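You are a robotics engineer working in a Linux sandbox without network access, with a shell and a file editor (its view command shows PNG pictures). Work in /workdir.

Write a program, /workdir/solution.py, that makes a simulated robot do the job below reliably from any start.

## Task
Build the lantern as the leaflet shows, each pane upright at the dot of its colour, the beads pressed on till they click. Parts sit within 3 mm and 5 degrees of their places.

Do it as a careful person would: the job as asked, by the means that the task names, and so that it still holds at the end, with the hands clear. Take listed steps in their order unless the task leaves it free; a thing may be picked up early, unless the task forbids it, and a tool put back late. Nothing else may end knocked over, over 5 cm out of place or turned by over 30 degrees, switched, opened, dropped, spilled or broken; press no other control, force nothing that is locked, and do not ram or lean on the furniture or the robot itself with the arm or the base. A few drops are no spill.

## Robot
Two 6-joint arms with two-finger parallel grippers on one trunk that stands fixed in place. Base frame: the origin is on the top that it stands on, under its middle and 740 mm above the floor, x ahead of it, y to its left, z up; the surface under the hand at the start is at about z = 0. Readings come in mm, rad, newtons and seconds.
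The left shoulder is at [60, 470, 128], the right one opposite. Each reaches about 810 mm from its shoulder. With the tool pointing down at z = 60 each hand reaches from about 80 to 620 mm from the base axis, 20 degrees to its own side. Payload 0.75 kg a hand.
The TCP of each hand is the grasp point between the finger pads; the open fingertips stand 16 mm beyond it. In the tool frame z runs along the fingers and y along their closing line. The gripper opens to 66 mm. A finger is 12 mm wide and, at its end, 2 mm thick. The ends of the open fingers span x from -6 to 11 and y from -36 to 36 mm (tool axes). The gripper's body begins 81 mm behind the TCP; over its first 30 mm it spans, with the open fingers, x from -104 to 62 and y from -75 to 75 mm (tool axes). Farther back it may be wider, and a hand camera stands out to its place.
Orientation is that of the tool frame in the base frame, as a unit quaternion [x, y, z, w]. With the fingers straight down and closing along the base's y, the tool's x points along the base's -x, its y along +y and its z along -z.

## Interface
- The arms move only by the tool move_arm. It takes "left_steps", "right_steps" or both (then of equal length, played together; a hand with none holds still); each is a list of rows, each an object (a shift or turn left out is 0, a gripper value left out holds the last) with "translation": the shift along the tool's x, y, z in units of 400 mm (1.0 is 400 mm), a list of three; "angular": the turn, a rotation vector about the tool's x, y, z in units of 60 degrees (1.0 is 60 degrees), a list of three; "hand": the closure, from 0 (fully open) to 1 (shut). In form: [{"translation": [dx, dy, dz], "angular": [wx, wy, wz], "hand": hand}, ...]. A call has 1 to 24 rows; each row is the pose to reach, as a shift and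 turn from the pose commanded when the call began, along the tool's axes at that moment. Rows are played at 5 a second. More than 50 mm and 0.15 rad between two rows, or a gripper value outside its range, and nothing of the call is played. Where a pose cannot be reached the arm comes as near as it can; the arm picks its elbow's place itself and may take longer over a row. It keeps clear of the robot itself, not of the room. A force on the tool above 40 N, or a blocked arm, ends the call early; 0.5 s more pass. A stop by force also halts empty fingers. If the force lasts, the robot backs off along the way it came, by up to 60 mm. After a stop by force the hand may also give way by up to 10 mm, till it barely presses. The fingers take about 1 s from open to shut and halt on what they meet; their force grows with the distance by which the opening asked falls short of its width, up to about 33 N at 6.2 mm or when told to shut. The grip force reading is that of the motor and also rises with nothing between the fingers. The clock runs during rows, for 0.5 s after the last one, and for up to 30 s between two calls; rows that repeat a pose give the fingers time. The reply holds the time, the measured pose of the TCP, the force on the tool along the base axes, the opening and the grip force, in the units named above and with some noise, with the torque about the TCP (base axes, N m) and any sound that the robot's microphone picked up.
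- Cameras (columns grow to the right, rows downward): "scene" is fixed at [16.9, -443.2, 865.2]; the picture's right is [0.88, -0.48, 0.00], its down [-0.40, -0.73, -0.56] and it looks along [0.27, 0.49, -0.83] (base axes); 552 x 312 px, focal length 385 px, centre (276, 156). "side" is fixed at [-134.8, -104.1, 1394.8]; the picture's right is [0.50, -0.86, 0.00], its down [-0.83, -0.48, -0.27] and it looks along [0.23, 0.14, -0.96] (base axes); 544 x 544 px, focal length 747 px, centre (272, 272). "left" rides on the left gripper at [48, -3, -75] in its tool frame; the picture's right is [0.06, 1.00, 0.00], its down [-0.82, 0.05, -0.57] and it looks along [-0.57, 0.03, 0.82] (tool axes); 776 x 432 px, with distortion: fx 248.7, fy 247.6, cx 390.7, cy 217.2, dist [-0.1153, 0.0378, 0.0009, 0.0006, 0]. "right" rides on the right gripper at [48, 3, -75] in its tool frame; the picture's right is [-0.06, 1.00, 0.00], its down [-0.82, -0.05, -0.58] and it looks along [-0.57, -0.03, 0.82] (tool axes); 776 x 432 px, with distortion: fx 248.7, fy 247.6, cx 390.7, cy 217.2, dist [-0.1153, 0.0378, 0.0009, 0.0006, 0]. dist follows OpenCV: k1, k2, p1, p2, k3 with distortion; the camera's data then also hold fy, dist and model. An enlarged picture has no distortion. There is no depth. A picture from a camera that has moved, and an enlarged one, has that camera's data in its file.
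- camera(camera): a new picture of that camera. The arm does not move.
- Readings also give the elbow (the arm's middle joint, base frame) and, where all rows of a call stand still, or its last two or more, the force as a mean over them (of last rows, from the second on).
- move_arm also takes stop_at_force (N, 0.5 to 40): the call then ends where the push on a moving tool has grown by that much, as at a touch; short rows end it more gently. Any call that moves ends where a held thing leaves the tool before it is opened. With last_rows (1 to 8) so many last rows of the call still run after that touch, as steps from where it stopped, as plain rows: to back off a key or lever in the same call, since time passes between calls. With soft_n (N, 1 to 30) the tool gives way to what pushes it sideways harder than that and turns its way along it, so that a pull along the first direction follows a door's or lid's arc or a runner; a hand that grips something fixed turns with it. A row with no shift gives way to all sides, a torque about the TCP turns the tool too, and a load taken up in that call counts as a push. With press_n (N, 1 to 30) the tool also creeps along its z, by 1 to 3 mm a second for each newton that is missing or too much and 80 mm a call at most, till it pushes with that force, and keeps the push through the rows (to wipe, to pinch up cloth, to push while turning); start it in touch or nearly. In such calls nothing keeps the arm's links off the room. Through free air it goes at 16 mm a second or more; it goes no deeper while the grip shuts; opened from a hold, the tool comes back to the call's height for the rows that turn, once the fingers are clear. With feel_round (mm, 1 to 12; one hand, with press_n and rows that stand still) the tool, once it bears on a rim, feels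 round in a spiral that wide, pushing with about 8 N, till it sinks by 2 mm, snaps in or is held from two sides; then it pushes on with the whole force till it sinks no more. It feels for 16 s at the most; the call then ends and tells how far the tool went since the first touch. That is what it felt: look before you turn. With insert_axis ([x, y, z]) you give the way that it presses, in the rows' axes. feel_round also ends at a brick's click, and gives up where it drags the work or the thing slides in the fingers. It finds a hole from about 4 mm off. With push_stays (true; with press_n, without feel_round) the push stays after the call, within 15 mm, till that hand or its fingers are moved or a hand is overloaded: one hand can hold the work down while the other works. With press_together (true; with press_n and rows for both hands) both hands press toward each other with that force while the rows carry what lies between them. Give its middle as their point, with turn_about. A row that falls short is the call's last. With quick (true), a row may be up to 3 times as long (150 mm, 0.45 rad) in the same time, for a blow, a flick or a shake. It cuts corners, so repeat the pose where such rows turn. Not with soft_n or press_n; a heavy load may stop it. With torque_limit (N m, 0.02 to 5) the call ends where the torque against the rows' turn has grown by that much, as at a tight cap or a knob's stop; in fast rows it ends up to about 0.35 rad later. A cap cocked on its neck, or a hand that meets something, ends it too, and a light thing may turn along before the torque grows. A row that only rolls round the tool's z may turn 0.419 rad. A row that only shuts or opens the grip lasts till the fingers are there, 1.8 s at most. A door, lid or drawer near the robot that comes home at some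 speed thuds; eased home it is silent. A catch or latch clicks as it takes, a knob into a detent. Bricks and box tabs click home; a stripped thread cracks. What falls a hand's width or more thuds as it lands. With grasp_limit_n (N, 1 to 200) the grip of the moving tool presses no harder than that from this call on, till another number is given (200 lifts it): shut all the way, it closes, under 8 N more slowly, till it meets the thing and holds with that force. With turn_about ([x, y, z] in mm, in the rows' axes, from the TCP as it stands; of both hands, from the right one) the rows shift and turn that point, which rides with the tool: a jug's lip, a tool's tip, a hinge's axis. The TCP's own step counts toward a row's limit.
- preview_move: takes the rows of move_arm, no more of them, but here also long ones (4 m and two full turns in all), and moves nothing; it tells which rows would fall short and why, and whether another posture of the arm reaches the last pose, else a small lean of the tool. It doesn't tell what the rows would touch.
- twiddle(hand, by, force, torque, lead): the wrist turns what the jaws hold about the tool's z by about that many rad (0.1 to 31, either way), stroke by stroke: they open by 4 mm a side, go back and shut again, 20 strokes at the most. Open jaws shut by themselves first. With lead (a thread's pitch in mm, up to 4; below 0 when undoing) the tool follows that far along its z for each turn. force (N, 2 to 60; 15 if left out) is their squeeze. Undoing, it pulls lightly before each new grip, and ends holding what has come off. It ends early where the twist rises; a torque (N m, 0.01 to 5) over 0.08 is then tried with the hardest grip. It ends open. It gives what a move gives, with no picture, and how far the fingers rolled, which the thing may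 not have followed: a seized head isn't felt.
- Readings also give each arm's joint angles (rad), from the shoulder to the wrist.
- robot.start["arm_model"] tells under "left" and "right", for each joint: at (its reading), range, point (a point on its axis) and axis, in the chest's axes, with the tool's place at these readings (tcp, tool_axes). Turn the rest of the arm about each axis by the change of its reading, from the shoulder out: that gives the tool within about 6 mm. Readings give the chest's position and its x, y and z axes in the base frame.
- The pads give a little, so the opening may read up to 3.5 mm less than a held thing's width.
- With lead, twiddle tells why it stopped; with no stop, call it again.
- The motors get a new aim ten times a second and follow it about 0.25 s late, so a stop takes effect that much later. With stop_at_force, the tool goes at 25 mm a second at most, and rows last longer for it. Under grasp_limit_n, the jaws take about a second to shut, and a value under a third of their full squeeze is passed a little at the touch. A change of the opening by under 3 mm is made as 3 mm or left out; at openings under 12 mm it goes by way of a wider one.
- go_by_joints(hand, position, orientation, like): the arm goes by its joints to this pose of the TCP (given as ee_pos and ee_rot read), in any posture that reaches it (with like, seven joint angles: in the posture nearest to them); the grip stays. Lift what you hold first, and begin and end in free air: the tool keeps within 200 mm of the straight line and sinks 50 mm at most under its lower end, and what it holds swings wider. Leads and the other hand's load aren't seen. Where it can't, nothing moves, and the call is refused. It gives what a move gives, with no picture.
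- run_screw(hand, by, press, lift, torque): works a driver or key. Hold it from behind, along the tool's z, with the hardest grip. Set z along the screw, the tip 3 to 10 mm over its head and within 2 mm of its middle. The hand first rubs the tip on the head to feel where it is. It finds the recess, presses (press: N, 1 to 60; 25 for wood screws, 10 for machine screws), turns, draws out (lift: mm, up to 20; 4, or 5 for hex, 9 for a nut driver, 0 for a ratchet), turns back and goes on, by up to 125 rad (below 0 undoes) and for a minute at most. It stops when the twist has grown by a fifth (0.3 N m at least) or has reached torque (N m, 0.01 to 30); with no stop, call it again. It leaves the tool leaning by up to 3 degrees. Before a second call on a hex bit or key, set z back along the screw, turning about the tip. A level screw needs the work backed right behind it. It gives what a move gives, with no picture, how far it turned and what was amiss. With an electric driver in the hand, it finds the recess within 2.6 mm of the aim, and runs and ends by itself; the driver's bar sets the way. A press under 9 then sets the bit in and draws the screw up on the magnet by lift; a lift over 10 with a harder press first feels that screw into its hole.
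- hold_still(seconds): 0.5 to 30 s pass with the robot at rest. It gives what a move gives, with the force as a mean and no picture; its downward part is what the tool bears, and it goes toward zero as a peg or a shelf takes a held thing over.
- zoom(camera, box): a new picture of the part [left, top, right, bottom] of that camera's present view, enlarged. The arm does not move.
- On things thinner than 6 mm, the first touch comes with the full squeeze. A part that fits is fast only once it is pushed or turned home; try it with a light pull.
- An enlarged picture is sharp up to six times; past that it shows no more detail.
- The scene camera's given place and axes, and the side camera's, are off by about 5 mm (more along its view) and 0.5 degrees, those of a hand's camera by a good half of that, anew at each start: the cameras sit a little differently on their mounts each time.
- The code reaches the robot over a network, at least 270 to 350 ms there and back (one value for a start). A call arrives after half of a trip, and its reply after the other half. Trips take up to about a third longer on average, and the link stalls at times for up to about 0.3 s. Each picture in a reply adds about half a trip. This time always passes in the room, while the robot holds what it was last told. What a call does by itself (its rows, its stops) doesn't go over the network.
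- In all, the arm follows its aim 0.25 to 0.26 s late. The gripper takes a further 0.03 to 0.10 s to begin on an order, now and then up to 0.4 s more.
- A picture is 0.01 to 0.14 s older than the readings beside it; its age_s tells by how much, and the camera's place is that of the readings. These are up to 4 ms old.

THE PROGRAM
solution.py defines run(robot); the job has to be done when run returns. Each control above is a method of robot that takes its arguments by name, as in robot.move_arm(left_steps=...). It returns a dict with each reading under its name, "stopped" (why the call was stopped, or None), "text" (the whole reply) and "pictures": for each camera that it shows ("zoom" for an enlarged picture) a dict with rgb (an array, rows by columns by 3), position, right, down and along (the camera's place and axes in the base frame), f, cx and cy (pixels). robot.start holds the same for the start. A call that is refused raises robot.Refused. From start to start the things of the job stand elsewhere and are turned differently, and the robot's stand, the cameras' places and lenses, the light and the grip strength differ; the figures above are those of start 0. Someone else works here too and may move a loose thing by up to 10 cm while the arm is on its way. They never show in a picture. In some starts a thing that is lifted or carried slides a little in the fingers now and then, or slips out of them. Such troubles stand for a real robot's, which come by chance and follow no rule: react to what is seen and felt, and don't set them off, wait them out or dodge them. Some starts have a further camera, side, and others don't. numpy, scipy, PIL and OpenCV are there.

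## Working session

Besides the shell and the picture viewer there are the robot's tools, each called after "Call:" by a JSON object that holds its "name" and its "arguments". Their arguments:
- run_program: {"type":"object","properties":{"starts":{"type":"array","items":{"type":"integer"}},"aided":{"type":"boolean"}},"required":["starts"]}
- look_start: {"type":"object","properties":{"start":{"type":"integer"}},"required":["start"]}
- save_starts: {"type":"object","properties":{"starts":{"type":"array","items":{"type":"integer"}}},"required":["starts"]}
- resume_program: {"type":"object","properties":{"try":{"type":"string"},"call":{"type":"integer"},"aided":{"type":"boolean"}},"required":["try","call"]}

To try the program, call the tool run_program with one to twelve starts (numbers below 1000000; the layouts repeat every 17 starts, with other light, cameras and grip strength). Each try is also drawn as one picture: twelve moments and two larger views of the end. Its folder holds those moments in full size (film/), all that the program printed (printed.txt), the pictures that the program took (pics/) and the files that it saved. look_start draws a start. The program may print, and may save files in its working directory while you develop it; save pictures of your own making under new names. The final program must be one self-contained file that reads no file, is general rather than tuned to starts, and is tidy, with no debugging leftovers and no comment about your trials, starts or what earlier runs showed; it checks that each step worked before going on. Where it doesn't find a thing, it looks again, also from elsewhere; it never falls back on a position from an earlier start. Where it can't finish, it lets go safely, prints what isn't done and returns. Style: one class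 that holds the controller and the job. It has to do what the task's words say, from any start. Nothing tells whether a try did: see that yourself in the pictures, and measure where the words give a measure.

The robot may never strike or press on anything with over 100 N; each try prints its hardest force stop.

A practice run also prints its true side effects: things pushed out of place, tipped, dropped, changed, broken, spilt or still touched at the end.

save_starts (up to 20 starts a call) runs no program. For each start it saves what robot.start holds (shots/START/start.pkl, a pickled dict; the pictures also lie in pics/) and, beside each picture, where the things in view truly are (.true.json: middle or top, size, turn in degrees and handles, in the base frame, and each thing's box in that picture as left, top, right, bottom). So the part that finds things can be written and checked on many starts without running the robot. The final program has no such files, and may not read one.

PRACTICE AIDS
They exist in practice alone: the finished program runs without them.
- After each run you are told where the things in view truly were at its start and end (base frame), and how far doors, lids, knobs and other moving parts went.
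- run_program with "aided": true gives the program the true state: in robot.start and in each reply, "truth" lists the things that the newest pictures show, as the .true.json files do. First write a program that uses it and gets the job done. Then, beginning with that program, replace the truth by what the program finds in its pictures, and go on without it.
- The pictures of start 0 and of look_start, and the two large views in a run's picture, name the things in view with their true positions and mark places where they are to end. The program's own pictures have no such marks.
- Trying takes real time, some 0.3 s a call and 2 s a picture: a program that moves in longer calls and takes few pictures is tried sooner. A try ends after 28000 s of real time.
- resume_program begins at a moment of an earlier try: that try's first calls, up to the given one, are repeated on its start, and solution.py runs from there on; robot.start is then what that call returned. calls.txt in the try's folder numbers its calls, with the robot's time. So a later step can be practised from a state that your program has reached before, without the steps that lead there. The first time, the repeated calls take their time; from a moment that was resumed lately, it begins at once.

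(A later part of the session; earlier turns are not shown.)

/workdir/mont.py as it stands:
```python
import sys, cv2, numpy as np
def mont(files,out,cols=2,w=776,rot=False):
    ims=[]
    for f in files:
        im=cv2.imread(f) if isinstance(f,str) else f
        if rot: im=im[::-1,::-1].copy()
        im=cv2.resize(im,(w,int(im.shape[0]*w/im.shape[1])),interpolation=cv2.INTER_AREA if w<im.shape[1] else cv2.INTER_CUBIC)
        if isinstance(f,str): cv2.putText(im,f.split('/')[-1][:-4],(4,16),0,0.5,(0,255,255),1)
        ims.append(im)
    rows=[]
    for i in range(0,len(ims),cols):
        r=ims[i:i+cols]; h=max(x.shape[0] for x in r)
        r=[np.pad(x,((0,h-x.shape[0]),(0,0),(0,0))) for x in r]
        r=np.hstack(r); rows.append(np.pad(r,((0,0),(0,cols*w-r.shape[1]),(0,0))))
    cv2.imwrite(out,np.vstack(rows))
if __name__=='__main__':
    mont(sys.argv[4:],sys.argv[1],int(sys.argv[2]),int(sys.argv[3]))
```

```bash
cd /workdir && cat src/e_body.py src/b_shapes.py
```

```text
from d_calib import *
#<<<

# ---------------------------------------------------------------- the robot's own body

OPEN = 66.0
# A finger's pieces in the tool's frame: from x to x, the thickness, and from z to z.
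FINGER = ((-6, 7, 4, 4, 16), (-11, 12, 9, -12, 4), (-19, 19, 17, -34, -12), (-25, 25, 22, -76, -34))
GRIPPER = np.array([box(22, 75, -100, -76), box(28, 28, -135, -100), box(38, 42, -215, -135),
                    box(38, 24, -145, -88, (-66, 0)), box(21, 9, -92, -66, (43, 0))])
UPPER_ARM = np.array([[(70, -45, -20), (330, 45, 75)]], float)
FOREARM = np.array([[(-25, -40, -28), (325, 40, 28)]], float)
MAST = np.array([box(50, 50, 0, 50), box(32, 32, 50, 105), box(130, 130, 640, 760, (-130, 0))]
                + [box(28, 18, z, z + 60, (22 - 0.32 * z, 0)) for z in range(100, 640, 60)])
FOOT = np.array([box(95, 95, 0, 20), box(66, 66, 20, 85), box(60, 55, 0, 70, (-140, 0))])
LEVERS = np.array([550, 550, 420, 200, 220, 110.0])     # mm that the hand may move for a rad of each joint


def gripper_boxes(gap):
    fingers = [box((x1 - x0) / 2, thick / 2, z0, z1, ((x0 + x1) / 2, side * (gap + thick) / 2))
               for x0, x1, thick, z0, z1 in FINGER for side in (-1, 1)]
    return np.vstack([fingers, GRIPPER])


@functools.cache
def link_points(gap):
    """Points over the upper arm, the forearm and the gripper, each in its own frame."""
    boxes = gripper_boxes(gap)
    return skin(UPPER_ARM, 35), skin(FOREARM, 30), np.vstack([skin(boxes[:8], 9), skin(boxes[8:], 16)])


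def arm_solids(arm, angles, gap):
    """The links of an arm as pairs of a pose and boxes."""
    return list(zip(arm_frames(arm, angles), (UPPER_ARM, FOREARM, gripper_boxes(gap))))


def box_distance(points, boxes):
    """How far the nearest of some points is from some boxes, for each row of points."""
    points = points[..., None, :]
    beyond = np.maximum(np.maximum(boxes[:, 0] - points, points - boxes[:, 1]), 0)
    return np.linalg.norm(beyond, axis=-1).min(axis=(-1, -2))


def comfort(arm, angles):
    """How far, in rad, postures are from the joints' ends, a stretched elbow and a straight wrist.
    It is below 0 for those that are out of reach or fold the gripper onto its own arm."""
    spare = np.concatenate([angles - arm.low, arm.high - angles, -0.25 - angles[..., 2:3], angles[..., 4:5] - 0.2,
                            2.0 - np.abs(angles[..., 3:4])], axis=-1).min(axis=-1)
    spare = np.nan_to_num(spare, nan=-1.0)
    fine = spare > 0
    upper, fore, tool = arm_frames(arm, angles[fine])
    corners = skin(np.vstack([GRIPPER[[0, 3]], [box(6, 36, 15, 16)]]), 999)
    apart = np.minimum(box_distance(apply(inv(upper) @ tool, corners), UPPER_ARM) - 20,
                       box_distance(apply(inv(fore) @ tool, corners), FOREARM))
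    spare[fine] = np.minimum(spare[fine], (apart - 15) / 100)
    return spare


def span(angles, others):
    """About how far the hand moves between postures."""
    return np.linalg.norm((angles - others) * LEVERS, axis=-1)


def between(start, end, step):
    """The poses of a straight move in steps of about so many mm, without the first one."""
    move = untwist(inv(start) @ end)
    count = int(max(np.linalg.norm(move[:3]), 200 * np.linalg.norm(move[3:])) / step) + 1
    return start @ np.array([twist(move * part) for part in np.linspace(0, 1, count + 1)[1:]])


# ---------------------------------------------------------------- grips

# For each kind: where along the thing the pads go and how far down the fingertips may reach, the
# number of ways round, the most that the tool leans, the width held and the opening to take it.
GRIPS = {
    "light": SimpleNamespace(places=[(0, 6.5)], ways=24, lean=70, width=38, opening=54),
    "post": SimpleNamespace(places=[(0, 66)], ways=4, lean=70, width=24, opening=48),
    "pane": SimpleNamespace(places=[(0, 67), (-16, 67), (16, 67), (-21, 42), (21, 42)], ways=2, lean=80, width=3, opening=24),
    "roof": SimpleNamespace(places=[(0, 11)], ways=4, lean=60, width=34, opening=60),
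    "bead": SimpleNamespace(places=[(0, 4)], ways=24, lean=60, width=18, opening=36),
}
PAD = 8.0       # the middle of the pads, beyond the TCP


@functools.cache
def grip_poses(kind):
    """Tool poses in a thing's frame that close level across it, and a cost for each."""
    grip = GRIPS[kind]
    x, z, tilt = np.array([(x, z, lean * DEG) for x, z in grip.places for lean in range(-grip.lean, grip.lean + 1, 10)]).T
    poses = shift(x, 0, z + 8 * np.cos(tilt) + 6.5 * np.abs(np.sin(tilt))) @ turn(Y, np.pi - tilt) @ shift(z=-PAD)
    return poses, (tilt / (40 * DEG)) ** 2 + np.abs(x) / 30


def ways_round(kind):
    return turn(Z, np.arange(GRIPS[kind].ways) * 2 * np.pi / GRIPS[kind].ways)
from a_head import *
#<<<

# ---------------------------------------------------------------- shapes

PITCH = 42.0        # from the base's middle to a row of rods
DECK = 20.0         # top of the base plate
POST_TOP = 110.0
ROOF_TOP = 116.0
ROD_TIP = 124.0
DOT_OUT = 52.5      # from the base's middle to a dot
SLOTS = (-75.0, -25.0, 25.0, 75.0)
PANE_COLOURS = ("green", "blue", "red", "yellow")

# Hue and its play in degrees, then the ranges of saturation and of brightness (the table's is 1).
COLOURS = {
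    "white": (45, 32, 0.045, 0.24, 0.95, 99.0),
    "paper": (45, 45, 0.025, 0.15, 0.85, 99.0),
    "cream": (44, 12, 0.10, 0.29, 0.45, 99.0),
    "wood": (33, 6, 0.30, 0.68, 0.36, 99.0),
    "brown": (22, 9, 0.22, 0.66, 0.12, 1.00),
    "orange": (19, 9, 0.56, 9.0, 0.45, 99.0),
    "teal": (172, 16, 0.35, 9.0, 0.20, 99.0),
    "green": (118, 38, 0.20, 9.0, 0.20, 99.0),
    "blue": (222, 28, 0.22, 9.0, 0.20, 99.0),
    "red": (3, 17, 0.40, 9.0, 0.35, 99.0),
    "yellow": (42, 9, 0.56, 9.0, 0.40, 99.0),
    "robot": (0, 360, 1e-6, 0.32, 0.001, 0.32),
    "table": (0, 360, 1e-6, 0.14, 0.30, 2.20),
}


def circle(radius, z, at=(0, 0), count=32):
    angles = np.arange(count) * 2 * np.pi / count
    return np.c_[at[0] + radius * np.cos(angles), at[1] + radius * np.sin(angles), np.full(count, z)]


def oblong(half_x, half_y, z, at=(0, 0), corner=0.0):
    if not corner:
        return np.array([(at[0] + i * half_x, at[1] + j * half_y, z) for i, j in CORNERS], float)
    arcs = circle(corner, z, at, 12)[np.arange(4)[:, None] * 3 + np.arange(4) - 12]
    return np.vstack(arcs + oblong(half_x - corner, half_y - corner, 0)[:, None])


def box(half_x, half_y, bottom, top, at=(0, 0)):
    return np.array([(at[0] - half_x, at[1] - half_y, bottom), (at[0] + half_x, at[1] + half_y, top)], float)


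def edges(start, end, face, other_face, outward, sharp):
    """Rows of: both ends, the normals of both faces, the way out of the colour, and whether the
    edge shows even where it is no outline."""
    parts = np.broadcast_arrays(start, end, face, other_face, outward)
    return np.c_[np.concatenate(parts, axis=-1).reshape(-1, 15), np.full(parts[0].size // 3, sharp)]


def loft(rings, sharp_rings=(), sharp_sides=False, place=np.eye(4)):
    """The edges of a convex body through rings that are stacked along z."""
    rings = apply(place, np.array(rings))
    ahead = np.roll(rings, -1, axis=1)
    sides = unit(np.cross(ahead[1:] - rings[:-1], rings[1:] - ahead[:-1]))
    cap = np.broadcast_to(place[:3, 2], sides[:1].shape)
    faces = np.concatenate([-cap, sides, cap])
    behind = np.roll(sides, 1, axis=1)
    return np.vstack([edges(rings[:-1], rings[1:], sides, behind, sides + behind, sharp_sides)]
                     + [edges(rings[i], ahead[i], faces[i], faces[i + 1], faces[i] + faces[i + 1], i in sharp_rings)
                        for i in range(len(rings))])


def mark(ring, face=(0, 0, 1), filled=False):
    """A closed line on a face; filled, it is the outline of a patch of colour."""
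    ahead = np.roll(ring, -1, axis=0)
    return edges(ring, ahead, face, face, unit(np.cross(ahead - ring, face)) * filled, True)


def slab(half_x, half_y, height, bevel):
    """A plate with rounded edges."""
    angles = np.linspace(0, QUARTER, 4)
    rims = [(bevel * (1 - np.cos(a)), bevel * (1 - np.sin(a))) for a in angles[::-1]]
    rims += [(bevel * (1 - np.cos(a)), height - bevel * (1 - np.sin(a))) for a in angles]
    return loft([oblong(half_x - inset, half_y - inset, z, corner=bevel - inset + 0.1) for inset, z in rims])


def skin(boxes, spacing):
    """Points over the surfaces of boxes."""
    points = []
    for low, high in boxes:
        counts = np.ceil((high - low) / spacing).astype(int) + 1
        grid = np.array(list(itertools.product(*map(np.linspace, low, high, counts))))
        points.append(grid[np.any((grid == low) | (grid == high), axis=1)])
    return np.vstack(points)


def shape(lines, boxes, signs=(), symmetry=4, spacing=8.0):
    """lines: pairs of a colour and its edges. signs: what shows the thing from afar, as a weight,
    a colour and the points where that colour is (or, with a weight below 0, is not)."""
    return SimpleNamespace(edges=np.vstack([part for _, part in lines]),
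                           colours=np.concatenate([[colour] * len(part) for colour, part in lines]),
                           boxes=np.array(boxes), cloud=skin(boxes, spacing), signs=signs, symmetry=symmetry)


@functools.cache
def base_shape():
    lines, boxes = [("white", slab(62, 62, DECK, 3.0))], [box(62, 62, 0, DECK), box(22, 22, DECK, DECK + 4.6)]
    for at in np.array(CORNERS) * PITCH:
        lines += [("wood", loft([oblong(4, 4, DECK, at), oblong(4, 4, 112, at), oblong(2.7, 2.7, 116, at)], (0,), True)),
                  ("wood", loft([circle(r, z, at, 16) for r, z in ((2.7, 116), (3, 121), (3, 123), (2, ROD_TIP))]))]
        boxes.append(box(4, 4, DECK, ROD_TIP, at))
    dots = circle(DOT_OUT, DECK, count=4)
    lines += [("dot", mark(circle(6, DECK, at, 24), filled=True)) for at in dots]
    signs = [(1.0, "white", oblong(56, 56, DECK, corner=12)), (-1.0, "white", oblong(80, 80, 10, corner=20)),
             (1.0, "dot", dots), (-1.0, "dot", circle(32, DECK, count=8)),
             (1.0, "wood", np.vstack([oblong(PITCH, PITCH, z) for z in (45, 100)]))]
    return shape(lines, boxes, signs)


@functools.cache
def post_shape():
    lines = [loft([oblong(12, 12, 0), oblong(12, 12, 90)], (0, 1), True)]
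    for z, face in ((0, -1), (90, 1)):
        lines.append(mark(oblong(4.3, 4.3, z), (0, 0, face)))
        lines += [mark(apply(side, oblong(2.5, 2, z, (9.5, 0))), (0, 0, face))[:3] for side in turn(Z, np.arange(4) * QUARTER)]
    for side in turn(Z, np.arange(4) * QUARTER):
        lines.append(mark(apply(side, np.array([(12, 2, 0), (12, 2, 90), (12, -2, 90), (12, -2, 0)])), side[:3, 0])[::2])
    signs = [(1.0, "brown", np.vstack([circle(5, z, count=4) for z in (10, 45, 80)])),
             (-0.7, "brown", np.vstack([circle(32, z, count=8) for z in (10, 80)])), (0.3, "table", circle(36, 0, count=8))]
    return shape([("brown", np.vstack(lines))], [box(12, 12, 0, 90)], signs)


@functools.cache
def roof_shape():
    holes = [mark(oblong(4.4, 4.4, 6, at)[::-1], filled=True) for at in np.array(CORNERS) * PITCH]
    lines = [("teal", np.vstack([loft([oblong(59, 59, 0), oblong(59, 59, 6)], (0, 1), True),
                                 loft([oblong(17, 17, 6), oblong(17, 17, 30)], (0,), True)] + holes)),
             ("white", loft([oblong(17, 17, 30), oblong(1, 1, 42)], (0,), True))]
    signs = [(1.0, "teal", oblong(52, 52, 6, corner=10)), (-1.0, "teal", oblong(74, 74, 6, corner=20))]
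    return shape(lines, [box(59, 59, 0, 6), box(17, 17, 6, 33), box(8, 8, 33, 42)], signs)


@functools.cache
def light_shape():
    lines = [("cream", loft([circle(19, 0), circle(19, 15), circle(18, 16)])),
             ("wood", loft([circle(r, z, count=16) for r, z in ((3, 16), (4.8, 23), (0.6, 36))]))]
    signs = [(1.0, "cream", circle(12, 13, count=8)), (-1.0, "cream", circle(34, 8, count=12)),
             (0.3, "wood", circle(1, 25, count=1)), (0.5, "table", circle(36, 0, count=8))]
    return shape(lines, [box(19, 19, 0, 16), box(4.8, 4.8, 16, 36)], signs, symmetry=24)


@functools.cache
def bead_shape():
    lines = [("orange", loft([circle(r, z) for r, z in ((6.6, 0), (9, 4.2), (9, 14), (7, 18))], (3,)))]
    signs = [(1.0, "orange", circle(3, 9, count=4)), (-1.0, "orange", circle(20, 9, count=12)),
             (0.4, "table", circle(22, 0, count=8))]
    return shape(lines, [box(9, 9, 0, 18)], signs, symmetry=24, spacing=6.0)


@functools.cache
def pane_shape(colour):
    faces = [oblong(34.5, 44.5, z, corner=3.0) for z in (-1.5, 1.5)]
    lines = [(colour, loft(faces, (0, 1), place=shift(z=44.5) @ turn(X, QUARTER)))]
    return shape(lines, [box(34.5, 1.5, 0, 89)], symmetry=2, spacing=6.0)


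@functools.cache
def block_shape():
    between = np.array([(x, y, 18) for x in (-86, -50, 0, 50, 86) for y in (-30, 0, 30)])
    tops = np.array([(x, y, 80) for x in SLOTS for y in (-24, 24)])
    signs = [(1.0, "wood", between), (-1.0, "wood", oblong(110, 58, 10, corner=20)), (1.0, "dot", tops)]
    return shape([("wood", slab(92, 40, 22, 2.0))], [box(92, 40, 0, 22)], signs, symmetry=2)


@functools.cache
def leaflet_shape():
    """A sheet that leans back on its stand, with its frame at the middle of its lower edge."""
    lean = np.array([0, 140, 262]) / 297
    sheet = lambda across, up: np.array([(x, 0, 0) + s * lean for x in across for s in up])
    rim = sheet((210, -210), (0, 297))[[0, 1, 3, 2]]
    signs = [(1.0, "paper", sheet((-195, -100, 0, 100, 195), (12, 150, 285))),
             (-1.0, "paper", np.vstack([sheet((-235, 235), (12, 150, 285)), sheet((-150, 0, 150), (-25, 322))])),
             (0.3, "table", sheet((-180, -90, 0, 90, 180), (0,)) - (0, 30, 0))]
    steps = [box(210, 97 - 14 * i, 0, 53 * (i + 1), (0, 97 + 14 * i)) for i in range(5)]
    form = shape([("paper", mark(rim, np.cross((1, 0, 0), lean), filled=True))], steps, signs, symmetry=1, spacing=500)
    form.cloud = np.vstack([sheet(np.linspace(-210, 210, 22), np.linspace(0, 297, 16)), skin(steps[-1:], 40)])
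    return form


SHAPES = {"base": base_shape, "post": post_shape, "roof": roof_shape, "light": light_shape, "bead": bead_shape,
          "block": block_shape, "leaflet": leaflet_shape}
```

```bash
cd /workdir && cat src/c_vision.py; ls runs/021_start2 | head -70 | tr '\n' ' '
```

```text
from b_shapes import *
#<<<

# ---------------------------------------------------------------- pictures

def camera_pose(picture):
    return frame([picture["right"], picture["down"], picture["along"]], picture["position"])


def make_view(picture, pose, balance):
    """A picture with its camera's pose and the colour that the table has in it."""
    return SimpleNamespace(rgb=picture["rgb"], balance=np.float32(balance), focal=picture["f"], pose=pose,
                           centre=np.array([picture["cx"], picture["cy"]]), maps={}, tools={}, robot=[])


def table_grey(picture):
    """The colour of the bare table, which is most of what lies between the arms."""
    view = make_view(picture, camera_pose(picture), 1)
    pixels = project(view, np.array(list(itertools.product(range(0, 450, 10), range(-450, 450, 10), [0]))))
    colours = sample(view.rgb, pixels[None, inside(view, pixels)])[0]
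    top, low = colours.max(axis=1), colours.min(axis=1)
    return np.median(colours[(top > 60) & (top - low < 0.25 * top)], axis=0)


def colour_map(view, colour, level=0):
    """How much each pixel looks like this colour, from 0 to 255, in a picture halved level times."""
    if (colour, level) in view.maps:
        return view.maps[colour, level]
    if level:
        likeness = cv2.pyrDown(colour_map(view, colour, level - 1))
    elif colour == "dot":
        likeness = np.max([colour_map(view, name) for name in PANE_COLOURS], axis=0)
    else:
        middle, play = COLOURS[colour][:2]
        pale, vivid, dark, bright = np.log(np.float32(COLOURS[colour][2:]))
        hue, *others = cv2.split(cv2.cvtColor(cv2.GaussianBlur(view.rgb / view.balance, (0, 0), 0.8), cv2.COLOR_RGB2HSV))
        saturation, value = np.log(others[0] + 0.003), np.log(others[1] + 0.003)
        margins = [(play - np.abs(np.abs(np.abs(hue - middle) - 180) - 180)) / 6,
                   np.minimum(saturation - pale, vivid - saturation) / 0.35,
                   np.minimum(value - dark, bright - value) / 0.45]
        likeness = (255 * np.clip(0.5 + np.minimum.reduce(margins), 0, 1)).astype(np.uint8)
    view.maps[colour, level] = likeness
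    return likeness


def project(view, points):
    local = apply(inv(view.pose), points)
    return view.centre + view.focal * local[..., :2] / np.maximum(local[..., 2:], 1.0)


def inside(view, pixels, rim=4):
    return np.all((pixels > rim) & (pixels < np.array(view.rgb.shape[1::-1]) - rim), axis=-1)


def sample(image, pixels):
    """An image's values at a two-dimensional array of pixel places."""
    places = (pixels - 0.5).astype(np.float32)
    return np.float32(cv2.remap(image, places, None, cv2.INTER_LINEAR, borderMode=cv2.BORDER_REPLICATE))


def hidden(points, eye, pose, boxes, own=False):
    """Which points these boxes hide from the eye. A box doesn't hide its own skin."""
    back = inv(pose)
    start = apply(back, points)[:, None]
    way = apply(back, eye) - start + 1e-9
    cuts = (boxes[:, 0] + 0.3 - start) / way, (boxes[:, 1] - 0.3 - start) / way
    hit = np.maximum(np.minimum(*cuts).max(axis=2), 0) < np.minimum(np.maximum(*cuts).min(axis=2), 1)
    if own:
        hit &= ~np.all((start > boxes[:, 0] - 0.3) & (start < boxes[:, 1] + 0.3), axis=2)
    return hit.any(axis=1)


def pose_of(thing, tools=None):
    """Where a thing is. It stands on the table, rides on another thing or is in a hand."""
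    if thing.parent is None:
        return thing.local
    return (tools[thing.parent] if thing.parent in HANDS else pose_of(thing.parent, tools)) @ thing.local


def outline(view, thing, scene, most=300):
    """Points along those edges of a thing that the view should show."""
    pose, eye, rows = pose_of(thing, view.tools), view.pose[:3, 3], thing.shape.edges
    sight = apply(inv(pose), eye) - rows[:, :3]
    front, other = np.sum(sight * rows[:, 6:9], axis=1) > 0, np.sum(sight * rows[:, 9:12], axis=1) > 0
    index = np.flatnonzero(np.where(rows[:, 15] > 0, front | other, front ^ other))
    ends = project(view, apply(pose, rows[index, :6].reshape(-1, 2, 3)))
    lengths = np.minimum(np.linalg.norm(ends[:, 1] - ends[:, 0], axis=1), 1200) / 3 + 1e-9
    places = np.interp(np.arange(0.5, lengths.sum()), np.r_[0, np.cumsum(lengths)], np.arange(len(index) + 1))
    index, part = index[places.astype(int)], places[:, None] % 1
    points = apply(pose, rows[index, :3] * (1 - part) + rows[index, 3:6] * part)
    keep = np.flatnonzero(inside(view, project(view, points)))
    keep = keep[::len(keep) // (2 * most) + 1]
    keep = keep[~hidden(points[keep], eye, pose, thing.shape.boxes, own=True)]
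    for solid in view.robot + [(pose_of(t, view.tools), t.shape.boxes) for t in scene if t is not thing]:
        keep = keep[~hidden(points[keep], eye, *solid)]
    keep = keep[::len(keep) // most + 1]
    index, points = index[keep], points[keep]
    pixels = project(view, points)
    along = unit(project(view, points + 0.1 * unit(rows[index, 3:6] - rows[index, :3]) @ pose[:3, :3].T) - pixels)
    normals = along[:, ::-1] * (-1, 1)
    outward = np.sum(normals * (project(view, points + 0.1 * rows[index, 12:15] @ pose[:3, :3].T) - pixels), axis=1)
    painted = np.all(rows[index, 6:9] == rows[index, 9:12], axis=1)
    return SimpleNamespace(view=view, thing=thing, points=points, pixels=pixels,
                           normals=normals * np.where(outward < 0, -1, 1)[:, None], colours=thing.shape.colours[index],
                           outer=((front ^ other)[index] | painted) & np.any(rows[index, 12:15] != 0, axis=1))


def colour_step(line, moves, level, reach):
    """How much of their colour lies inside and outside the points of an outline, for each of
    several ways to move them. The picture is halved level times."""
    sides = np.zeros((2,) + moves.shape[:2])
    for colour in np.unique(line.colours):
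        image, rows = colour_map(line.view, colour, level), line.colours == colour
        pixels = (line.pixels[rows] + moves[:, rows] - 0.5) / 2 ** level + 0.5
        sides[:, :, rows] = [sample(image, pixels + side * reach * line.normals[rows]) for side in (-1, 1)]
    return sides / 255


def edge_candidates(line, reach, count=3):
    """The offsets in pixels of the clearest edges across each point, and how well each would do."""
    steps = np.arange(-reach - 3, reach + 3.1, 0.5)
    across = line.pixels[:, None] + steps[:, None] * line.normals[:, None]
    along = line.normals[:, None, ::-1] * (-1, 1)
    profile = np.mean([sample(line.view.rgb, across + side * along) for side in (-1.5, 0, 1.5)], axis=0)
    profile /= line.view.balance
    slope = np.linalg.norm(gaussian_filter1d(profile, 1.4, axis=1, order=1), axis=2)
    slope /= profile.mean(axis=2) + 0.4
    middle = slope[:, 1:-1]
    peaks = middle * ((middle > slope[:, :-2]) & (middle >= slope[:, 2:]) & (np.abs(steps[1:-1]) <= reach))
    best = np.argsort(-peaks, axis=1)[:, :count]
    before, peak, after = (np.take_along_axis(slope, best + i, axis=1) for i in range(3))
    offsets = steps[best + 1] + 0.25 * np.clip((before - after) / np.minimum(before - 2 * peak + after, -1e-9), -1, 1)
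    within = colour_step(line, offsets.T[..., None] * line.normals, 0, 2.5)[0].T
    return offsets, np.clip(np.take_along_axis(peaks, best, axis=1) / 0.025 - 0.2, 0, 1) * (0.25 + 0.75 * within)


# ---------------------------------------------------------------- fitting
# An unknown is a thing or a view whose pose may be off by a play: six standard deviations, of
# shifts and turns in the axes of whatever carries it.

def pivot(unknown, view):
    """The frame in which an unknown's play is meant."""
    if hasattr(unknown, "rgb"):
        return unknown.pose
    carrier = pose_of(unknown, view.tools) @ inv(unknown.local)
    return carrier if unknown.parent in HANDS else carrier @ shift(*unknown.local[:3, 3])


def nudge(unknown, six):
    if hasattr(unknown, "rgb"):
        unknown.pose = unknown.pose @ twist(six)
    else:
        about = np.eye(4) if unknown.parent in HANDS else shift(*unknown.local[:3, 3])
        unknown.local = about @ twist(six) @ inv(about) @ unknown.local


def rides_on(thing, carrier):
    return thing is carrier or (thing.parent not in (None,) + HANDS and rides_on(thing.parent, carrier))


def pixel_slopes(line, unknowns):
    """How the pixels of an outline move with each unknown, per unit of its play."""
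    slopes = np.zeros((len(line.points), 2, len(unknowns), 6))
    for i, (unknown, play) in enumerate(unknowns):
        if unknown is line.view or rides_on(line.thing, unknown):
            about = pivot(unknown, line.view)
            axes = about[:3, :3].T[:, None] * (-1 if unknown is line.view else 1)
            turned = np.cross(axes, line.points - about[:3, 3])
            moves = np.concatenate([np.broadcast_to(axes, turned.shape), turned]) * np.reshape(play, (6, 1, 1))
            slopes[:, :, i] = np.moveaxis(project(line.view, line.points + 1e-3 * moves) - line.pixels, 0, -1) * 1e3
    return slopes.reshape(len(line.points), 2, 6 * len(unknowns))


def outlines(views, unknowns, scene, most):
    things = [t for t in scene if any(rides_on(t, unknown) for unknown, _ in unknowns)]
    lines = [outline(view, thing, scene, most) for view in views for thing in things]
    return [line for line in lines if line.outer.sum() > 3]


def seek(views, unknown, play, scene, thing=None):
    """Moves one unknown, within its play, to where the outlines best part the colours. Returns
    how well they then do, from 0 to 1."""
    lines = outlines(views, [(thing or unknown, play)], scene, 120)
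    if not lines:
        return 0.0
    slopes = [pixel_slopes(line, [(unknown, play)]) for line in lines]
    across = np.vstack([np.einsum("np,npk->nk", line.normals, s) for line, s in zip(lines, slopes)])
    spread, ways = np.linalg.eigh(across.T @ across / len(across))
    spread = np.sqrt(np.maximum(spread, 1e-9))
    rng = np.random.default_rng(0)
    tries = np.vstack([np.zeros(6), rng.normal(0, 1.3, (900, 6))])
    top = int(np.clip(np.log2(spread[-1] / 3), 1, 4))
    for level in [top] + list(range(top, 0, -1)) + [1]:
        gain = sum(np.subtract(*colour_step(line, np.moveaxis(s @ tries.T, -1, 0), level, 1.2)) @ line.outer
                   for line, s in zip(lines, slopes)) / sum(line.outer.sum() for line in lines)
        order = np.argsort(0.003 * np.sum(tries ** 2, axis=1) - gain)
        best = tries[order[:12]]
        jitter = rng.normal(size=(300, 6)) * np.minimum(0.5, 0.6 * 2 ** level / spread) * rng.uniform(0.2, 1, (300, 1))
        tries = np.vstack([best, best[np.arange(300) % 12] + jitter @ ways.T])
    nudge(unknown, best[0] * play)
    return float(gain[order[0]])


def refine(views, unknowns, scene, reaches=(6, 3, 2)):
    """Fits the unknowns to the edges in the views. Returns, for each thing seen, the share of its
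    outline that was found and the number of points looked at."""
    total, shares = np.zeros(6 * len(unknowns)), {}
    things = [(unknown, play) for unknown, play in unknowns if not hasattr(unknown, "rgb")]
    for reach in reaches:
        lines = outlines(views, things, scene, 300)
        if not lines:
            return {}
        slopes = np.vstack([np.einsum("np,npk->nk", line.normals, pixel_slopes(line, unknowns)) for line in lines])
        offsets, merits = map(np.vstack, zip(*(edge_candidates(line, reach) for line in lines)))
        step, rows = np.zeros_like(total), np.arange(len(slopes))
        for scale in np.geomspace(reach, max(0.6, reach / 4), 6):
            weights = merits * np.exp(-0.5 * ((offsets - (slopes @ step)[:, None]) / scale) ** 2)
            choice = weights.argmax(axis=1)
            weighted = slopes.T * weights[rows, choice] / max(1.0, scale) ** 2
            step = np.linalg.solve(weighted @ slopes + np.eye(len(step)), weighted @ offsets[rows, choice] - total)
        total += step
        for (unknown, play), six in zip(unknowns, step.reshape(-1, 6)):
            nudge(unknown, six * play)
    found = (merits * (np.abs(offsets - (slopes @ step)[:, None]) < 1.2)).max(axis=1) > 0.35
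    for line, hits in zip(lines, np.split(found, np.cumsum([len(line.points) for line in lines]))):
        shares.setdefault(id(line.thing), []).extend(hits[line.outer])
    return {key: (np.mean(hits), len(hits)) for key, hits in shares.items()}


# ---------------------------------------------------------------- finding things on the table

CELL = 4.0
GRID_FROM, GRID_SIZE = np.array([-260.0, -760.0]), (270, 380)


def evidence(views, colour, z, known):
    """A map of the plane at height z: how much the views agree on this colour there."""
    if (colour, z) not in known:
        total = weight = 0
        for view in views:
            rays = inv(view.pose)[:3] @ [[CELL, 0, GRID_FROM[0]], [0, CELL, GRID_FROM[1]], [0, 0, z], [0, 0, 1]]
            lens = np.array([[view.focal, 0, view.centre[0] - 0.5], [0, view.focal, view.centre[1] - 0.5], [0, 0, 1]])
            ahead = rays[2, 0] * np.arange(GRID_SIZE[0]) + rays[2, 1] * np.arange(GRID_SIZE[1])[:, None] + rays[2, 2] > 50
            found, free = (cv2.warpPerspective(image, lens @ rays, GRID_SIZE, flags=cv2.INTER_LINEAR | cv2.WARP_INVERSE_MAP) / 255
                           for image in (colour_map(view, colour), 255 - colour_map(view, "robot")))
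            total, weight = total + found * ahead, weight + np.maximum(found, free) * ahead
        known[colour, z] = (total / (weight + 0.2 + 0.08 * len(views))).astype(np.float32)
    return known[colour, z]


def likely_places(views, form, known, scene):
    """Poses for a shape on the table, the likeliest first, that leave room for what is in the
    scene by the time that each is asked for."""
    turns = turn(Z, np.arange(0, 360 / form.symmetry, 15 if form.symmetry > 1 else 10) * DEG)
    scores = np.zeros((len(turns),) + GRID_SIZE[::-1], np.float32)
    for score, turned in zip(scores, turns):
        for weight, colour, points in form.signs:
            for x, y, z in apply(turned, points):
                moved = np.array([[1, 0, -x / CELL], [0, 1, -y / CELL]])
                score += weight / len(points) * cv2.warpAffine(evidence(views, colour, round(z), known), moved, GRID_SIZE)
    best, radius = scores.max(axis=0), np.abs(form.boxes[0, :, :2]).min()
    while True:
        for thing in scene:
            if thing.parent is None:
                foot = cv2.convexHull(np.int32((apply(thing.local, thing.shape.cloud)[:, :2] - GRID_FROM) / CELL + 0.5))
                cv2.fillConvexPoly(best, foot, -9)
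                cv2.polylines(best, [foot], True, -9, int(1.2 * radius / CELL) + 1)
        row, column = np.unravel_index(best.argmax(), best.shape)
        cv2.circle(best, (int(column), int(row)), int(max(20, 0.8 * np.abs(form.boxes[0, :, :2]).max()) / CELL), -9, -1)
        yield shift(*GRID_FROM + CELL * np.array([column, row])) @ turns[scores[:, row, column].argmax()]
calls.txt ck_0065_survey.pkl ck_0073_took_light.pkl ck_0079_set.pkl ck_0087_took_light.pkl ck_0091_set.pkl ck_0099_took_light.pkl ck_0103_set.pkl ck_0114_took_light.pkl ck_0124_lined.pkl ck_0164_lined.pkl ck_0202_lined.pkl ck_0225_lined.pkl ck_0241_lined.pkl film film.png log.txt pics printed.txt shots.pkl solution.py v001_locate_light.jpg v002_locate_light.jpg v003_locate_light.jpg v004_locate_light.jpg v005_measure_light.jpg v006_measure_light.jpg v007_measure_light.jpg v008_measure_light.jpg v009_measure_light.jpg v010_measure_light.jpg v011_measure_light.jpg v012_measure_light.jpg v013_measure_light.jpg v014_measure_light.jpg v015_measure_light.jpg v016_measure_light.jpg v017_measure_light.jpg v018_measure_light.jpg v019_measure_light.jpg v020_measure_light.jpg v021_measure_light.jpg v022_measure_light.jpg v023_measure_light.jpg v024_measure_light.jpg v025_measure_light.jpg v026_measure_light.jpg v027_measure_light.jpg v028_measure_light.jpg v029_measure_light.jpg v030_measure_light.jpg v031_measure_light.jpg v032_measure_light.jpg v033_measure_light.jpg v034_measure_light.jpg v035_measure_light.jpg v036_measure_light.jpg v037_measure_light.jpg v038_measure_light.jpg v039_measure_light.jpg v040_measure_light.jpg v041_measure_light.jpg v042_measure_light.jpg v043_measure_light.jpg v044_measure_light.jpg v045_measure_light.jpg v046_measure_light.jpg v047_measure_light.jpg v048_measure_light.jpg v049_measure_light.jpg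 
```

```bash
cd /workdir && cat src/a_head.py src/d_calib.py; dev/lg 021_start5 . 170 | grep -v CHECKPOINT | tail -n 24; dev/lg 021_start7 . 200 | grep -v CHECKPOINT | tail -n 14
```

```text
"""Builds the lantern of the leaflet with two arms.

Lengths are in mm and angles in rad. Poses are 4 x 4 matrices in a frame that lies on the table
and nearly matches the robot's base frame. A thing's own frame is at the middle of its foot.
"""
import functools
import itertools
from types import SimpleNamespace

import cv2
import numpy as np
from scipy.ndimage import gaussian_filter1d
from scipy.optimize import least_squares
from scipy.sparse.csgraph import dijkstra
from scipy.spatial import cKDTree
from scipy.spatial.transform import Rotation

HANDS = ("left", "right")
OTHER = {"left": "right", "right": "left"}
X, Y, Z = 0, 1, 2
DEG = np.pi / 180
QUARTER = np.pi / 2
CORNERS = ((1, 1), (-1, 1), (-1, -1), (1, -1))


# ---------------------------------------------------------------- poses

def shift(x=0.0, y=0.0, z=0.0):
    """The pose (or poses, for arrays) of a plain shift."""
    by = np.stack(np.broadcast_arrays(x, y, z), axis=-1)
    pose = np.tile(np.eye(4), by.shape[:-1] + (1, 1))
    pose[..., :3, 3] = by
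    return pose


def turn(axis, angle):
    """The pose (or poses, for an array) of a turn about X, Y or Z."""
    pose = np.tile(np.eye(4), np.shape(angle) + (1, 1))
    i, j = (axis + 1) % 3, (axis + 2) % 3
    pose[..., i, i] = pose[..., j, j] = np.cos(angle)
    pose[..., j, i] = np.sin(angle)
    pose[..., i, j] = -np.sin(angle)
    return pose


def frame(axes, origin):
    """The pose with these three axes, made square, at this origin."""
    pose = shift(*origin)
    pose[:3, :3] = Rotation.from_matrix(np.transpose(axes)).as_matrix()
    return pose


def twist(six):
    """The pose of a shift and a rotation vector."""
    pose = shift(*six[:3])
    pose[:3, :3] = Rotation.from_rotvec(six[3:]).as_matrix()
    return pose


def untwist(pose):
    return np.r_[pose[:3, 3], Rotation.from_matrix(pose[:3, :3]).as_rotvec()]


def inv(pose):
    return np.linalg.inv(pose)


def apply(pose, points):
    """Points carried by a pose, or by each of several poses."""
    moved = np.atleast_2d(points) @ np.swapaxes(pose[..., :3, :3], -1, -2) + pose[..., None, :3, 3]
    return moved[..., 0, :] if np.ndim(points) == 1 else moved


def unit(vectors):
    return vectors / (np.linalg.norm(vectors, axis=-1, keepdims=True) + 1e-12)


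def wrap(angle):
    return (angle + np.pi) % (2 * np.pi) - np.pi


# ---------------------------------------------------------------- arms
# An arm's six angles: bearing, rise of the upper arm, bend of the elbow, roll of the forearm,
# pitch of the wrist and roll of the tool. The elbow is kept up and the wrist pitched down.

def arm_frames(arm, angles):
    """The frames of the upper arm, the forearm and the tool."""
    a = np.moveaxis(np.asarray(angles, float), -1, 0)
    upper = arm.root @ turn(Z, a[0]) @ turn(Y, -a[1])
    fore = upper @ shift(arm.links[0]) @ turn(Y, -a[2])
    wrist = fore @ shift(arm.links[1]) @ turn(X, a[3]) @ turn(Y, a[4]) @ turn(X, a[5])
    return upper, fore, wrist @ shift(arm.links[2]) @ turn(Y, QUARTER)


def tool_pose(arm, angles):
    return arm_frames(arm, angles)[2]


def arm_angles(arm, poses):
    """The angles that give these tool poses; NaN where they are too far away."""
    first, second, third = arm.links
    wrist = inv(arm.root) @ poses @ turn(Y, -QUARTER) @ shift(-third)
    x, y, z = np.moveaxis(wrist[..., :3, 3], -1, 0)
    with np.errstate(invalid="ignore"):
        bend = -np.arccos((x * x + y * y + z * z - first ** 2 - second ** 2) / (2 * first * second))
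    bearing = np.arctan2(y, x)
    rise = np.arctan2(z, np.hypot(x, y)) - np.arctan2(second * np.sin(bend), first + second * np.cos(bend))
    rest = turn(Y, rise + bend) @ turn(Z, -bearing) @ wrist
    return np.stack([bearing, rise, bend, np.arctan2(rest[..., 1, 0], -rest[..., 2, 0]),
                     np.arccos(np.clip(rest[..., 0, 0], -1, 1)),
                     np.arctan2(rest[..., 0, 1], rest[..., 0, 2])], axis=-1)


def nominal_arm(start, hand):
    """Shoulder, link lengths and ranges from the robot's own model."""
    model = start["arm_model"][hand]
    chest = frame(start["chest axes"], start["chest position"])
    joints = [0, 1, 3, 4, 5, 6]
    shoulder, elbow, wrist, tcp = apply(chest, np.array([model["point"][i] for i in (1, 3, 5)] + [model["tcp"]]))
    arm = SimpleNamespace(root=shift(*shoulder),
                          links=np.linalg.norm([elbow - shoulder, wrist - elbow, tcp - wrist], axis=1))
    angles = arm_angles(arm, chest @ frame(model["tool_axes"], model["tcp"]))
    back = inv(tool_pose(arm, angles))
    axes = np.array([untwist(tool_pose(arm, angles + 0.1 * step) @ back)[3:] for step in np.eye(6)])
    signs = np.sign(np.sum(axes * (np.array(model["axis"])[joints] @ chest[:3, :3].T), axis=1))
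    spans = np.array(model["range"])[joints] - np.array(model["at"])[joints, None]
    arm.low, arm.high = np.sort(angles[:, None] + signs[:, None] * spans, axis=1).T
    return arm
from c_vision import *
#<<<

# ---------------------------------------------------------------- calibration
# An arm's errors: six angle offsets, a twist of its foot and a twist of its camera's mount.

ERROR_PLAY = np.array([0.02, 0.015, 0.015, 0.05, 0.05, 0.05] + [5.0] * 3 + [0.012] * 3 + [4.0] * 3 + [0.006] * 3)


def corrected_arm(nominal, errors):
    return SimpleNamespace(root=nominal.root @ twist(errors[6:12]), links=nominal.links, offsets=errors[:6],
                           low=nominal.low + errors[:6], high=nominal.high + errors[:6],
                           camera=nominal.camera @ twist(errors[12:]))


def solve_errors(nominal, sightings, base_pose):
    """The errors of both arms and the base's pose that best explain how the base was seen. A
    sighting is a hand, its angles as read and the base's pose in its camera. Also returns by how
    many mm each sighting is missed."""
    marks = np.vstack([oblong(60, 60, DECK), oblong(PITCH, PITCH, ROD_TIP)])
    hands = np.array([hand for hand, _, _ in sightings])
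    angles = np.array([read for _, read, _ in sightings])
    seen = apply(np.array([pose for _, _, pose in sightings]), marks)

    def unpack(x):
        errors = {hand: six * ERROR_PLAY for hand, six in zip(HANDS, x[3:].reshape(2, -1))}
        return errors, base_pose @ shift(*x[:2] * 50) @ turn(Z, x[2] * 0.3)

    def misses(x):
        errors, base = unpack(x)
        expected = np.zeros_like(seen)
        for hand in HANDS:
            arm, rows = corrected_arm(nominal[hand], errors[hand]), hands == hand
            expected[rows] = apply(inv(tool_pose(arm, angles[rows] + arm.offsets) @ arm.camera) @ base, marks)
        return (expected - seen) * (1, 1, 0.4)

    x = np.zeros(3 + 2 * len(ERROR_PLAY))
    for loss, scale in (("linear", 1.0), ("cauchy", 3.0)):
        x = least_squares(lambda v: np.r_[misses(v).ravel() / 0.25, v], x, loss=loss, f_scale=scale, max_nfev=25).x
    return *unpack(x), np.sqrt(np.mean(np.sum(misses(x) ** 2, axis=2), axis=1))
484 insert False
491 measure True part (0.5 -0.1 -0.3|0.2 -0.6 -0.1) base (0.1 -0.3 0|0 0 0) ba82/395 pa94/88 pa80/147 pa92/503 po63/129 po93/178 po89/134 po92/201 li77/54 [-3.5, 3.0, -0.
495 measure True part (-0.1 0 0.1|0 0 0.1) base (0 0.3 0|0 0 0) ba73/192 pa72/77 pa65/95 pa87/264 po86/53 po90/120 po85/41 po93/133 li89/57 [-3.6, 3.0, -0.3, 0.6]
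496 at (0.3 0 80.3|0 0 -0.2) F [0.3, -1.3, 4.0] gap 1.8
498 measure True part (-0.3 0 0|0 0.1 0) base (-0.1 0.1 0|0 0 0) ba70/204 pa70/77 pa49/107 pa78/331 po89/47 po90/132 po90/41 po92/144 li77/57 [-1.2, 1.6, -0.4, 0.4]
499 at (-0.3 0.7 62.2|-0.1 0.1 0) F [1.4, -1.0, 3.3] gap 1.8
500 at (-0.4 0 43.8|-0.2 0.1 -0.2) F [1.3, -1.3, 4.6] gap 1.8
501 at (0.2 0.3 25.1|0.1 0.1 -0.1) F [1.6, -1.7, 3.7] gap 1.8
502 at (0.2 0.4 8.2|0.3 0.1 0) F [1.1, -0.9, 3.8] gap 1.8
503 at (0.6 0.8 4.1|0.3 -0.1 0) F [3.7, -1.3, 12.8] gap 1.8
504 at (0.9 1.0 4.2|0.3 -0.3 0.1) F [3.0, -0.1, 17.6] gap 1.8
506 insert False
513 measure True part (0.3 0.1 0.1|-0.1 -0.4 -0.1) base (-0.1 -0.3 0|0 0 0) ba83/394 pa96/88 pa80/146 pa91/504 po82/131 po82/181 po92/133 po92/199 li80/51 [-1.3, -0.7, -0
517 measure True part (-0.2 -0.1 0|0 -0.1 0) base (-0.1 0.3 0|0 0 0.1) ba76/195 pa94/75 pa64/94 pa90/263 po92/51 po58/129 po88/80 po93/131 li85/57 [-1.2, -1.4, 0, 0.5]
518 at (-0.4 0.5 82.1|0.3 0.1 -0.1) F [1.3, -0.4, 4.5] gap 1.8
520 measure True part (0.1 0 0.1|-0.1 0.1 0) base (0 0.1 0|0 0 0) ba65/205 pa94/76 pa64/104 pa86/245 po91/46 po83/134 po87/40 po91/142 li78/57 [0.1, -0.8, -0.1, 0.5]
521 at (-0.8 -1.1 63.9|0 0.3 0) F [1.9, -0.9, 4.0] gap 1.8
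522 at (0.4 0.5 45.8|0.4 0.2 0) F [0.9, -1.2, 3.8] gap 1.8
523 at (0.3 0.3 28.4|0.4 0.3 0.2) F [1.0, -0.9, 3.2] gap 1.8
524 at (0 0.3 10.2|0.2 0.2 0) F [1.1, -2.0, 3.6] gap 1.8
525 at (0.4 0.7 4.3|0.5 0.1 0) F [1.9, -0.8, 10.6] gap 1.8
526 at (0.6 0.7 4.4|0.4 0 0.1) F [2.2, 0.4, 15.5] gap 1.8
528 insert False
528 RAISE in fit RuntimeError("the pane can't be fitted")
423 locate roof True gain 0.47 ro78/147 (187.5 324.6 1.2|0 0 -4.8)
424 NOTE move_arm None ["left hand out of reach, approached as far as the arm can: row 2 (row 2: the arm would meet the robot's body; short by 7.0 mm and 0 rad)"]
425 NOTE move_arm None ["left hand out of reach, approached as far as the arm can: row 1 (row 1: the arm would meet the robot's body; short by 8.0 mm and 0.017 rad)"]
426 NOTE move_arm None ["left hand out of reach, approached as far as the arm can: row 1 (row 1: the arm would meet the robot's body; short by 8.0 mm and 0.017 rad)"]
426 settle False left miss [5.77 11.62 16.76] lead [-28. -28. -28. -28. -28. -6.]
427 NOTE move_arm None ["left hand out of reach, approached as far as the arm can: row 1 (row 1: the arm would meet the robot's body; short by 7.0 mm and 0 rad)"]
428 NOTE move_arm None ["left hand out of reach, approached as far as the arm can: row 1 (row 1: the arm would meet the robot's body; short by 8.0 mm and 0.017 rad)"]
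429 NOTE move_arm None ["left hand out of reach, approached as far as the arm can: row 1 (row 1: the arm would meet the robot's body; short by 8.0 mm and 0.017 rad)"]
430 NOTE move_arm None ["left hand out of reach, approached as far as the arm can: row 1 (row 1: the arm would meet the robot's body; short by 7.0 mm and 0.017 rad)"]
431 NOTE move_arm None ["left hand out of reach, approached as far as the arm can: row 1 (row 1: the arm would meet the robot's body; short by 8.0 mm and 0.017 rad)"]
431 settle False left miss [6.27 25.75 40.74] lead [-84. -84. -84. -84. -84. 50.]
434 RAISE in close_on RuntimeError('the fingers missed the roof')
435 REFUSED move_arm row 1 steps farther than a row can; nothing moved
435 RAISE in travel Refused('row 1 steps farther than a row can; nothing moved')
```

```bash
cd /workdir && head -c 700 runs/021_start2/calls.txt; ls runs/021_start2/pics | sed -n 60,90p | tr '\n' ' '; cd runs/021_start2 && python3 /workdir/mont.py /workdir/m1.png 2 760 v008_measure_light.jpg v009_measure_light.jpg v040_measure_light.jpg v041_measure_light.jpg; cd ../021_start5; ls v*pane* | tail -8
```

```text
1 2.3 s move_arm
2 4.8 s move_arm
3 5.8 s go_by_joints
4 8.1 s move_arm
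5 9.2 s go_by_joints
6 13.2 s move_arm
7 13.6 s zoom
8 17.4 s move_arm
9 17.8 s zoom
10 21.4 s move_arm
11 21.8 s zoom
12 24.6 s move_arm
13 24.9 s zoom
14 28.1 s move_arm
15 31.8 s move_arm
16 32.2 s zoom
17 35.8 s move_arm
18 36.1 s zoom
19 39.0 s move_arm
20 39.3 s zoom
21 42.6 s move_arm
22 47.2 s move_arm
23 47.5 s zoom
24 48.1 s zoom
25 54.0 s move_arm
26 55.7 s move_arm
27 56.1 s zoom
28 62.0 s move_arm
29 63.1 s move_arm
30 63.4 s zoom
31 68.0 s move_arm
32 68.3 s zoom
33 74.2 s move_arm
34 75.7 s move_arm
35 76.0 s zoom
36 76.6 s zoom
37 79.7 s move_arm
38 80.2 s zoom
39 82.4 s move_arm
40 82.7 s zoom
41 85.4 s 079_zoom.png 082_zoom.json 082_zoom.png 087_zoom.json 087_zoom.png 104_zoom.json 104_zoom.png 118_zoom.json 118_zoom.png 132_zoom.json 132_zoom.png 149_zoom.json 149_zoom.png 152_zoom.json 152_zoom.png 153_zoom.json 153_zoom.png 158_zoom.json 158_zoom.png 159_zoom.json 159_zoom.png 162_zoom.json 162_zoom.png 163_zoom.json 163_zoom.png 167_zoom.json 167_zoom.png 168_zoom.json 168_zoom.png 171_zoom.json 171_zoom.png v118_measure_pane.jpg
v119_measure_pane.jpg
v120_measure_pane.jpg
v121_measure_pane.jpg
v122_measure_pane.jpg
v123_measure_pane.jpg
v124_measure_pane.jpg
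v125_measure_pane.jpg
```

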